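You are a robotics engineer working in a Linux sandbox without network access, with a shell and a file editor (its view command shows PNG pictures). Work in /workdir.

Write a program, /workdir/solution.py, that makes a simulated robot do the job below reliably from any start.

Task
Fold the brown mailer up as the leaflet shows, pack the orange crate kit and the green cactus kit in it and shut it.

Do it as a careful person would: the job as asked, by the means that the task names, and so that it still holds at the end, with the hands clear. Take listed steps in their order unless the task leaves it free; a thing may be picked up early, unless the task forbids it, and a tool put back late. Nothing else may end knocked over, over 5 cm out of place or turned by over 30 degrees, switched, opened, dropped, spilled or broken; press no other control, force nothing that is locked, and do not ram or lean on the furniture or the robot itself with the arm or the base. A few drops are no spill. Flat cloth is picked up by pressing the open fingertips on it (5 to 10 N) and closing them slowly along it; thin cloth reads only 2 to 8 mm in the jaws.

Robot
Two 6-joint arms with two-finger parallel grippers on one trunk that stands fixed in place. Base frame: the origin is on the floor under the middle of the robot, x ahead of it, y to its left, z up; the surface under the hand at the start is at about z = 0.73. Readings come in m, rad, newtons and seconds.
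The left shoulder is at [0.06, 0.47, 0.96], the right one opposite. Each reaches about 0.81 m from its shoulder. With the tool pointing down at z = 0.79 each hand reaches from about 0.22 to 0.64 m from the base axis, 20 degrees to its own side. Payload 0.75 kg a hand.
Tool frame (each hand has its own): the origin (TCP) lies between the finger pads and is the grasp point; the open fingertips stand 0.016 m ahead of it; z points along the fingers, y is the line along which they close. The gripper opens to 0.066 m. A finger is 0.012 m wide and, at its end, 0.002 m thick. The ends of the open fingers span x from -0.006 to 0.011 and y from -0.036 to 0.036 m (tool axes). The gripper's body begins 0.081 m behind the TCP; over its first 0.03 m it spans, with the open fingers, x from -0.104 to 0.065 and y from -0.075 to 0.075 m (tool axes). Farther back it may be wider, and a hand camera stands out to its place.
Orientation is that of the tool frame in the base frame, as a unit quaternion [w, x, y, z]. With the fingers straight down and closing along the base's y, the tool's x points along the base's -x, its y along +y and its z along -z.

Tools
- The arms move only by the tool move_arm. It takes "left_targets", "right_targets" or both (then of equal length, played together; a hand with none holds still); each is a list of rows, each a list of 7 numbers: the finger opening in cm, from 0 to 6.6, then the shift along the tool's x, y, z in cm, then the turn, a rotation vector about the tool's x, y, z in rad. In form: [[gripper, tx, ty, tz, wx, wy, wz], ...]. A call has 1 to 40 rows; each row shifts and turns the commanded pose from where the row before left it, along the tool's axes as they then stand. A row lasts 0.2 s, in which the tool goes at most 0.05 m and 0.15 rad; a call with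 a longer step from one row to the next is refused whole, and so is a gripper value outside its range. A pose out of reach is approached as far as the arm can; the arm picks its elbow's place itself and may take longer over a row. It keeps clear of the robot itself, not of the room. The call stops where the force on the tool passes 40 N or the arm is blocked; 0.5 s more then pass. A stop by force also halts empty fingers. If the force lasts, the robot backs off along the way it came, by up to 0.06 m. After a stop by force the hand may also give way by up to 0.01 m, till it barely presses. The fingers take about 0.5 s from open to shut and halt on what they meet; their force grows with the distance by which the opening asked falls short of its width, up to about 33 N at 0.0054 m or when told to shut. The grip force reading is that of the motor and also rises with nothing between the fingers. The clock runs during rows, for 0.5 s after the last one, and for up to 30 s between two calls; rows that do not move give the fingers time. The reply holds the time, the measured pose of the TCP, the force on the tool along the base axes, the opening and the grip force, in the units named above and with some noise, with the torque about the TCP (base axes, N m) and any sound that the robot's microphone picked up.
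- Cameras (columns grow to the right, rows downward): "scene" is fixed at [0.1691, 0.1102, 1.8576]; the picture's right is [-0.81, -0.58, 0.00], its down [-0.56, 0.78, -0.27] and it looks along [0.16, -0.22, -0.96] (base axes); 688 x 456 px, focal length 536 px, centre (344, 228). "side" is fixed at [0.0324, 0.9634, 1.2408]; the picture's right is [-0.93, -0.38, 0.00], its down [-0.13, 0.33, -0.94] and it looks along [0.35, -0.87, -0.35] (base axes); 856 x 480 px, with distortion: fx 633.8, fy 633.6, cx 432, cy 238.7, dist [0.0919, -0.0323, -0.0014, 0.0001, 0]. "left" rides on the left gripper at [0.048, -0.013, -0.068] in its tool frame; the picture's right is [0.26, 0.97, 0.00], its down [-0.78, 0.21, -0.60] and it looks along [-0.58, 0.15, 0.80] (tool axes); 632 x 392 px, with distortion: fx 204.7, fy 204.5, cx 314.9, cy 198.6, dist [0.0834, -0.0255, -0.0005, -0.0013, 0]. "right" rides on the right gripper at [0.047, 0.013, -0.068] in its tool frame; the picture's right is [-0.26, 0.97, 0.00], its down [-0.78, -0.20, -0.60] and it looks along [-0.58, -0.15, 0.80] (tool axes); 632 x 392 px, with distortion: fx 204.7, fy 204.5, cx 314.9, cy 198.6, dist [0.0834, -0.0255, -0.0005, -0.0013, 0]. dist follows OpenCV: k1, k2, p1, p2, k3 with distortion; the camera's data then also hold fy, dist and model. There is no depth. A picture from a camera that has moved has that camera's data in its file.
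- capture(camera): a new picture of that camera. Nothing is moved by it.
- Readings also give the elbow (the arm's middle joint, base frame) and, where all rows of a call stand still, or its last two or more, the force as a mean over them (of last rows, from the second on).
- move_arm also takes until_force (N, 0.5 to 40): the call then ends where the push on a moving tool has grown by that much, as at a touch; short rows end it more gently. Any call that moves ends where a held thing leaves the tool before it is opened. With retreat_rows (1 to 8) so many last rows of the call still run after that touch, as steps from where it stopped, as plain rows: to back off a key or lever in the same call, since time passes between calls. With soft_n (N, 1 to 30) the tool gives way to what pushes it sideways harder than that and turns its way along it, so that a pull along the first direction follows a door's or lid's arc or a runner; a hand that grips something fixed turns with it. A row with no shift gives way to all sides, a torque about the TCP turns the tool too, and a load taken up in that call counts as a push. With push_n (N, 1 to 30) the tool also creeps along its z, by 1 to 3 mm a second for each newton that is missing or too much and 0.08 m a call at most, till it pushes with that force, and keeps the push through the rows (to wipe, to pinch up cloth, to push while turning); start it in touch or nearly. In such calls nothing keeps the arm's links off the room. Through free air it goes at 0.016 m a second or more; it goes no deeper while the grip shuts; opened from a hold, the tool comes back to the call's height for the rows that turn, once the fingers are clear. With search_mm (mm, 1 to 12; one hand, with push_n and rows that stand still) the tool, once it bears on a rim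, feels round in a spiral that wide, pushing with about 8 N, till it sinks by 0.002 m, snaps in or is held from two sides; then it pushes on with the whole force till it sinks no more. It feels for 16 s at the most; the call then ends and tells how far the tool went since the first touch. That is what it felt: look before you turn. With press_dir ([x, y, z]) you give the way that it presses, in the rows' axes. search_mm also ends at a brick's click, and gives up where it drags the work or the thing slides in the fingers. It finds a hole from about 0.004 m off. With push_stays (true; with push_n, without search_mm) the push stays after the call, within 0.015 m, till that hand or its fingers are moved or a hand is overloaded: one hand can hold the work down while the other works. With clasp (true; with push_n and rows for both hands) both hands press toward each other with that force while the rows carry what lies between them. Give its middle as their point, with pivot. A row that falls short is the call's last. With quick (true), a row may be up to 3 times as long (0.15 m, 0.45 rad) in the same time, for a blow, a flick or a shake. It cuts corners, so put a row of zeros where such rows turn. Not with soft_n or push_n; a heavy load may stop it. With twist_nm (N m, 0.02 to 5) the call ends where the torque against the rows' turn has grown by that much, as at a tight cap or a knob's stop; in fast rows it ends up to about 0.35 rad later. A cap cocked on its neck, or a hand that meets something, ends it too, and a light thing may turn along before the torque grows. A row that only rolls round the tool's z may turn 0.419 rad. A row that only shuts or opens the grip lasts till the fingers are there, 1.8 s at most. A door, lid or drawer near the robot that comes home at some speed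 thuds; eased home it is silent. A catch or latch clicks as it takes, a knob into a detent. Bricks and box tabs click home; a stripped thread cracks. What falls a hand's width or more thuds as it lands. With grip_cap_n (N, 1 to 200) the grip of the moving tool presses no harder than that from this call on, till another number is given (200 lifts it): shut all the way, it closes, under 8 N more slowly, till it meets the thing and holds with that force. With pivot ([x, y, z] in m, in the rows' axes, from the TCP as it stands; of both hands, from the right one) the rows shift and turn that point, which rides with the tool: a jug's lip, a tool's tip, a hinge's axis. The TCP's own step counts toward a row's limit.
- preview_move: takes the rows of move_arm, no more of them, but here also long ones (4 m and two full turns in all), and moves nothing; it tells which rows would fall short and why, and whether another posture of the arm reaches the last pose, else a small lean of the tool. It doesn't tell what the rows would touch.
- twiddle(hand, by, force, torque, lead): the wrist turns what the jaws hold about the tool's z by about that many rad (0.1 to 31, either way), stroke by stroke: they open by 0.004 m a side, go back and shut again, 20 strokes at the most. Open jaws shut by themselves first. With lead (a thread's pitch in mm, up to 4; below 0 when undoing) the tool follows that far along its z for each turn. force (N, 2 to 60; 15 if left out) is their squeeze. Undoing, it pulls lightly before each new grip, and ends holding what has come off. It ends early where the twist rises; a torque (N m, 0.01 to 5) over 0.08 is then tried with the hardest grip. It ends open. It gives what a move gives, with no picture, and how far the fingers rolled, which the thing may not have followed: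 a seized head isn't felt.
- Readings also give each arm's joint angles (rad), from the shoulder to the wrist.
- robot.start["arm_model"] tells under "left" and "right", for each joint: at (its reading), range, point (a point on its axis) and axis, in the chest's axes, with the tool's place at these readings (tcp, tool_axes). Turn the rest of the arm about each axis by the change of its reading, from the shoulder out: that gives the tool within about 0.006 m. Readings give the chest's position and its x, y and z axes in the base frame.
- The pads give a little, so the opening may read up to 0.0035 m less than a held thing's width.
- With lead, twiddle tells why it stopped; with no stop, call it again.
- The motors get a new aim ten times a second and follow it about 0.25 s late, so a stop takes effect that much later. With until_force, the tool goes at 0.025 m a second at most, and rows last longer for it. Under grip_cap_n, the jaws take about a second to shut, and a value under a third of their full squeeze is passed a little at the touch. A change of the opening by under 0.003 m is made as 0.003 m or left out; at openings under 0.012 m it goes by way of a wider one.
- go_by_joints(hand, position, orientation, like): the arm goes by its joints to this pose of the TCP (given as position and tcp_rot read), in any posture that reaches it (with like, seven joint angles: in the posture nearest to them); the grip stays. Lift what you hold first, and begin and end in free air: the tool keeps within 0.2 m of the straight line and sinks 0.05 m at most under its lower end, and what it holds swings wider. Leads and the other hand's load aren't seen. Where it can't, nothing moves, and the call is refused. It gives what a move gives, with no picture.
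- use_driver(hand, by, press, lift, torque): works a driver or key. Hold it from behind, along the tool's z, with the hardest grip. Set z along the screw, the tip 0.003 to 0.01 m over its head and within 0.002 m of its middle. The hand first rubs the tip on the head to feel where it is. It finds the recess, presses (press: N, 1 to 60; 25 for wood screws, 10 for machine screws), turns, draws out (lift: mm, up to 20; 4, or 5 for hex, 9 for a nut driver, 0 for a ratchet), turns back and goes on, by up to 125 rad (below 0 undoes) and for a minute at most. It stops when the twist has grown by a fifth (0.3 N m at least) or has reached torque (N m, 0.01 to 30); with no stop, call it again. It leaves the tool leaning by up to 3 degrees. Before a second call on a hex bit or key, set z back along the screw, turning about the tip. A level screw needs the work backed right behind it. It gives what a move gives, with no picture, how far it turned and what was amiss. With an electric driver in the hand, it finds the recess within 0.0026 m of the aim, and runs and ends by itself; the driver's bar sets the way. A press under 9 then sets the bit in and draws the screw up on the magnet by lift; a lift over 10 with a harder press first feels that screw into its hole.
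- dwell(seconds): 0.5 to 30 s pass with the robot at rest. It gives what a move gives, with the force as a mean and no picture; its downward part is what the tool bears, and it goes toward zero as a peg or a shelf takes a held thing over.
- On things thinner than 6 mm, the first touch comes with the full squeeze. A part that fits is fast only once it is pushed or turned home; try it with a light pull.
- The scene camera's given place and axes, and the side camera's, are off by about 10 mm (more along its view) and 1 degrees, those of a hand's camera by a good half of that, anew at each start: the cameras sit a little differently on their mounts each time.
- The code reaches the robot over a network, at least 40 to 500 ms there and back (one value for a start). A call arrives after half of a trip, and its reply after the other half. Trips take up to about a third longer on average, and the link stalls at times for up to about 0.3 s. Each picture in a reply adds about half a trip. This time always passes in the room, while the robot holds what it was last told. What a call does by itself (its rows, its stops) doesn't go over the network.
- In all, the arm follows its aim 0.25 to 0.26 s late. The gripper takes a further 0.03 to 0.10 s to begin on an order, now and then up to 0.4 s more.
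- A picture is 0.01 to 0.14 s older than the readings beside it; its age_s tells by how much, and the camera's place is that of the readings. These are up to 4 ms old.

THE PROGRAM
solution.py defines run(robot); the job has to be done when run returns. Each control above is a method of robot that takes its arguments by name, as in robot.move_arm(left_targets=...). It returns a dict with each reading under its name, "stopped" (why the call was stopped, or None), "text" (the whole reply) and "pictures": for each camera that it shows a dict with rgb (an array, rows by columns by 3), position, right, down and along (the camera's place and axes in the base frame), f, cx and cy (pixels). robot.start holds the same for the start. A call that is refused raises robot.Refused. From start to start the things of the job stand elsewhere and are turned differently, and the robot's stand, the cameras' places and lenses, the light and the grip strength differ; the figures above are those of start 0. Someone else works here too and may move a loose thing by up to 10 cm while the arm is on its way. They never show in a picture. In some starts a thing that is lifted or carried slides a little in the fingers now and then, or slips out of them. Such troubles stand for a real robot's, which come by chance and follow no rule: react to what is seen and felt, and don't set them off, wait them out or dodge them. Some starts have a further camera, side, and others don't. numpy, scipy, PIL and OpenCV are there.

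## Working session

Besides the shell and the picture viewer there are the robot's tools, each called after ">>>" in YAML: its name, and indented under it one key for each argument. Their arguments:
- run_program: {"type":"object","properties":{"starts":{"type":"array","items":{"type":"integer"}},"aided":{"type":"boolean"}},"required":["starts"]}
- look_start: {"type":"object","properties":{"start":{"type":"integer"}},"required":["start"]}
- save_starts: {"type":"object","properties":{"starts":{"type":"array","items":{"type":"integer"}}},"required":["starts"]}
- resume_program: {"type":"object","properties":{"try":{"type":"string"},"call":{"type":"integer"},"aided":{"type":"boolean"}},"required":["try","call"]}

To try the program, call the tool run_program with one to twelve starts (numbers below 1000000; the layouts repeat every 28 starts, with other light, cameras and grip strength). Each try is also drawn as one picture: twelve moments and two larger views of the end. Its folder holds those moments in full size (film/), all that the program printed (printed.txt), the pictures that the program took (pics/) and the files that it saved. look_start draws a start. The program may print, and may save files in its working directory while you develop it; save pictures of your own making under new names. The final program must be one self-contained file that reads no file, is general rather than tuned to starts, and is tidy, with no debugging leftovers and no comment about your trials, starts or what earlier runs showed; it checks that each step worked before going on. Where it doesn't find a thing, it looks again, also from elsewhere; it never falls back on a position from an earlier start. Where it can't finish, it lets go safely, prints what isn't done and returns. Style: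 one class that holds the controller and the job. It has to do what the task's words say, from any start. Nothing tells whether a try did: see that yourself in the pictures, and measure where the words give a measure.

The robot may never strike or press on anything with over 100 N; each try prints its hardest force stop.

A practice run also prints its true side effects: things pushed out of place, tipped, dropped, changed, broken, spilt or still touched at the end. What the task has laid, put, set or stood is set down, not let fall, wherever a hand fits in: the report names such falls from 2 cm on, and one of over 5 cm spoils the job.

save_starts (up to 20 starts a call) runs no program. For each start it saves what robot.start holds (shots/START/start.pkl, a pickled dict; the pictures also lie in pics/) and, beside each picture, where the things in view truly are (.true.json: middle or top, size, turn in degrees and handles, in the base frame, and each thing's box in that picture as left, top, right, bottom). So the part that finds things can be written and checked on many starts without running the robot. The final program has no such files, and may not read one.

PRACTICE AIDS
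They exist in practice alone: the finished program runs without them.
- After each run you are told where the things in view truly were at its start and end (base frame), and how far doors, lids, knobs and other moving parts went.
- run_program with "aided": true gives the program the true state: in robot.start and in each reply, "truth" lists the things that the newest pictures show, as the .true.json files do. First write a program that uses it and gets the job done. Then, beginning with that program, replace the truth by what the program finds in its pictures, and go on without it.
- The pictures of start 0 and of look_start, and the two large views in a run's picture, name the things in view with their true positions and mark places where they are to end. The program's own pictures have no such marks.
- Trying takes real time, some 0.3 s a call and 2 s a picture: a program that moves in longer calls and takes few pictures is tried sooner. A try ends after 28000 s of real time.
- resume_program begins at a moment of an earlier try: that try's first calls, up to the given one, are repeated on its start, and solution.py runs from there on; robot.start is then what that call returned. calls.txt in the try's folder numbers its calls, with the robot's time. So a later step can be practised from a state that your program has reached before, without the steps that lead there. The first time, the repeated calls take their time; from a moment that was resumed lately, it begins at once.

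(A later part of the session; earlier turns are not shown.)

View /workdir/ends.png

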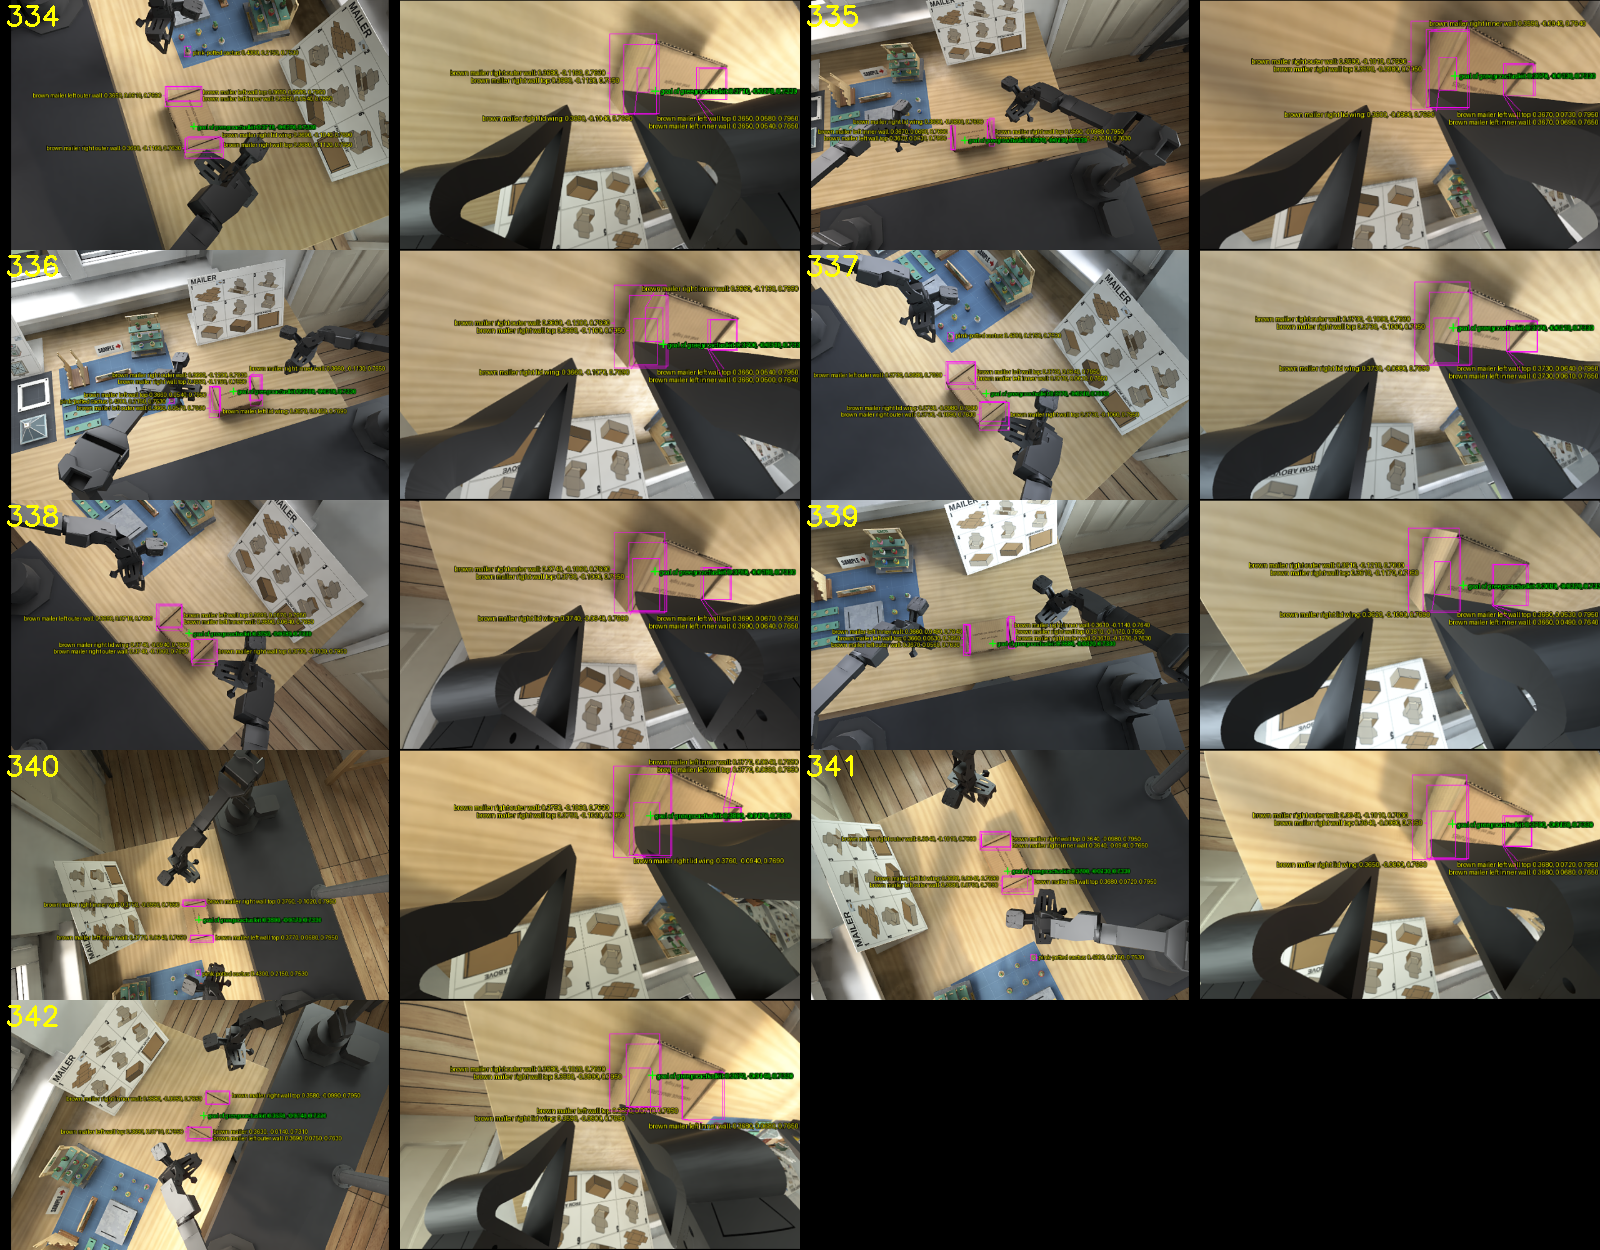

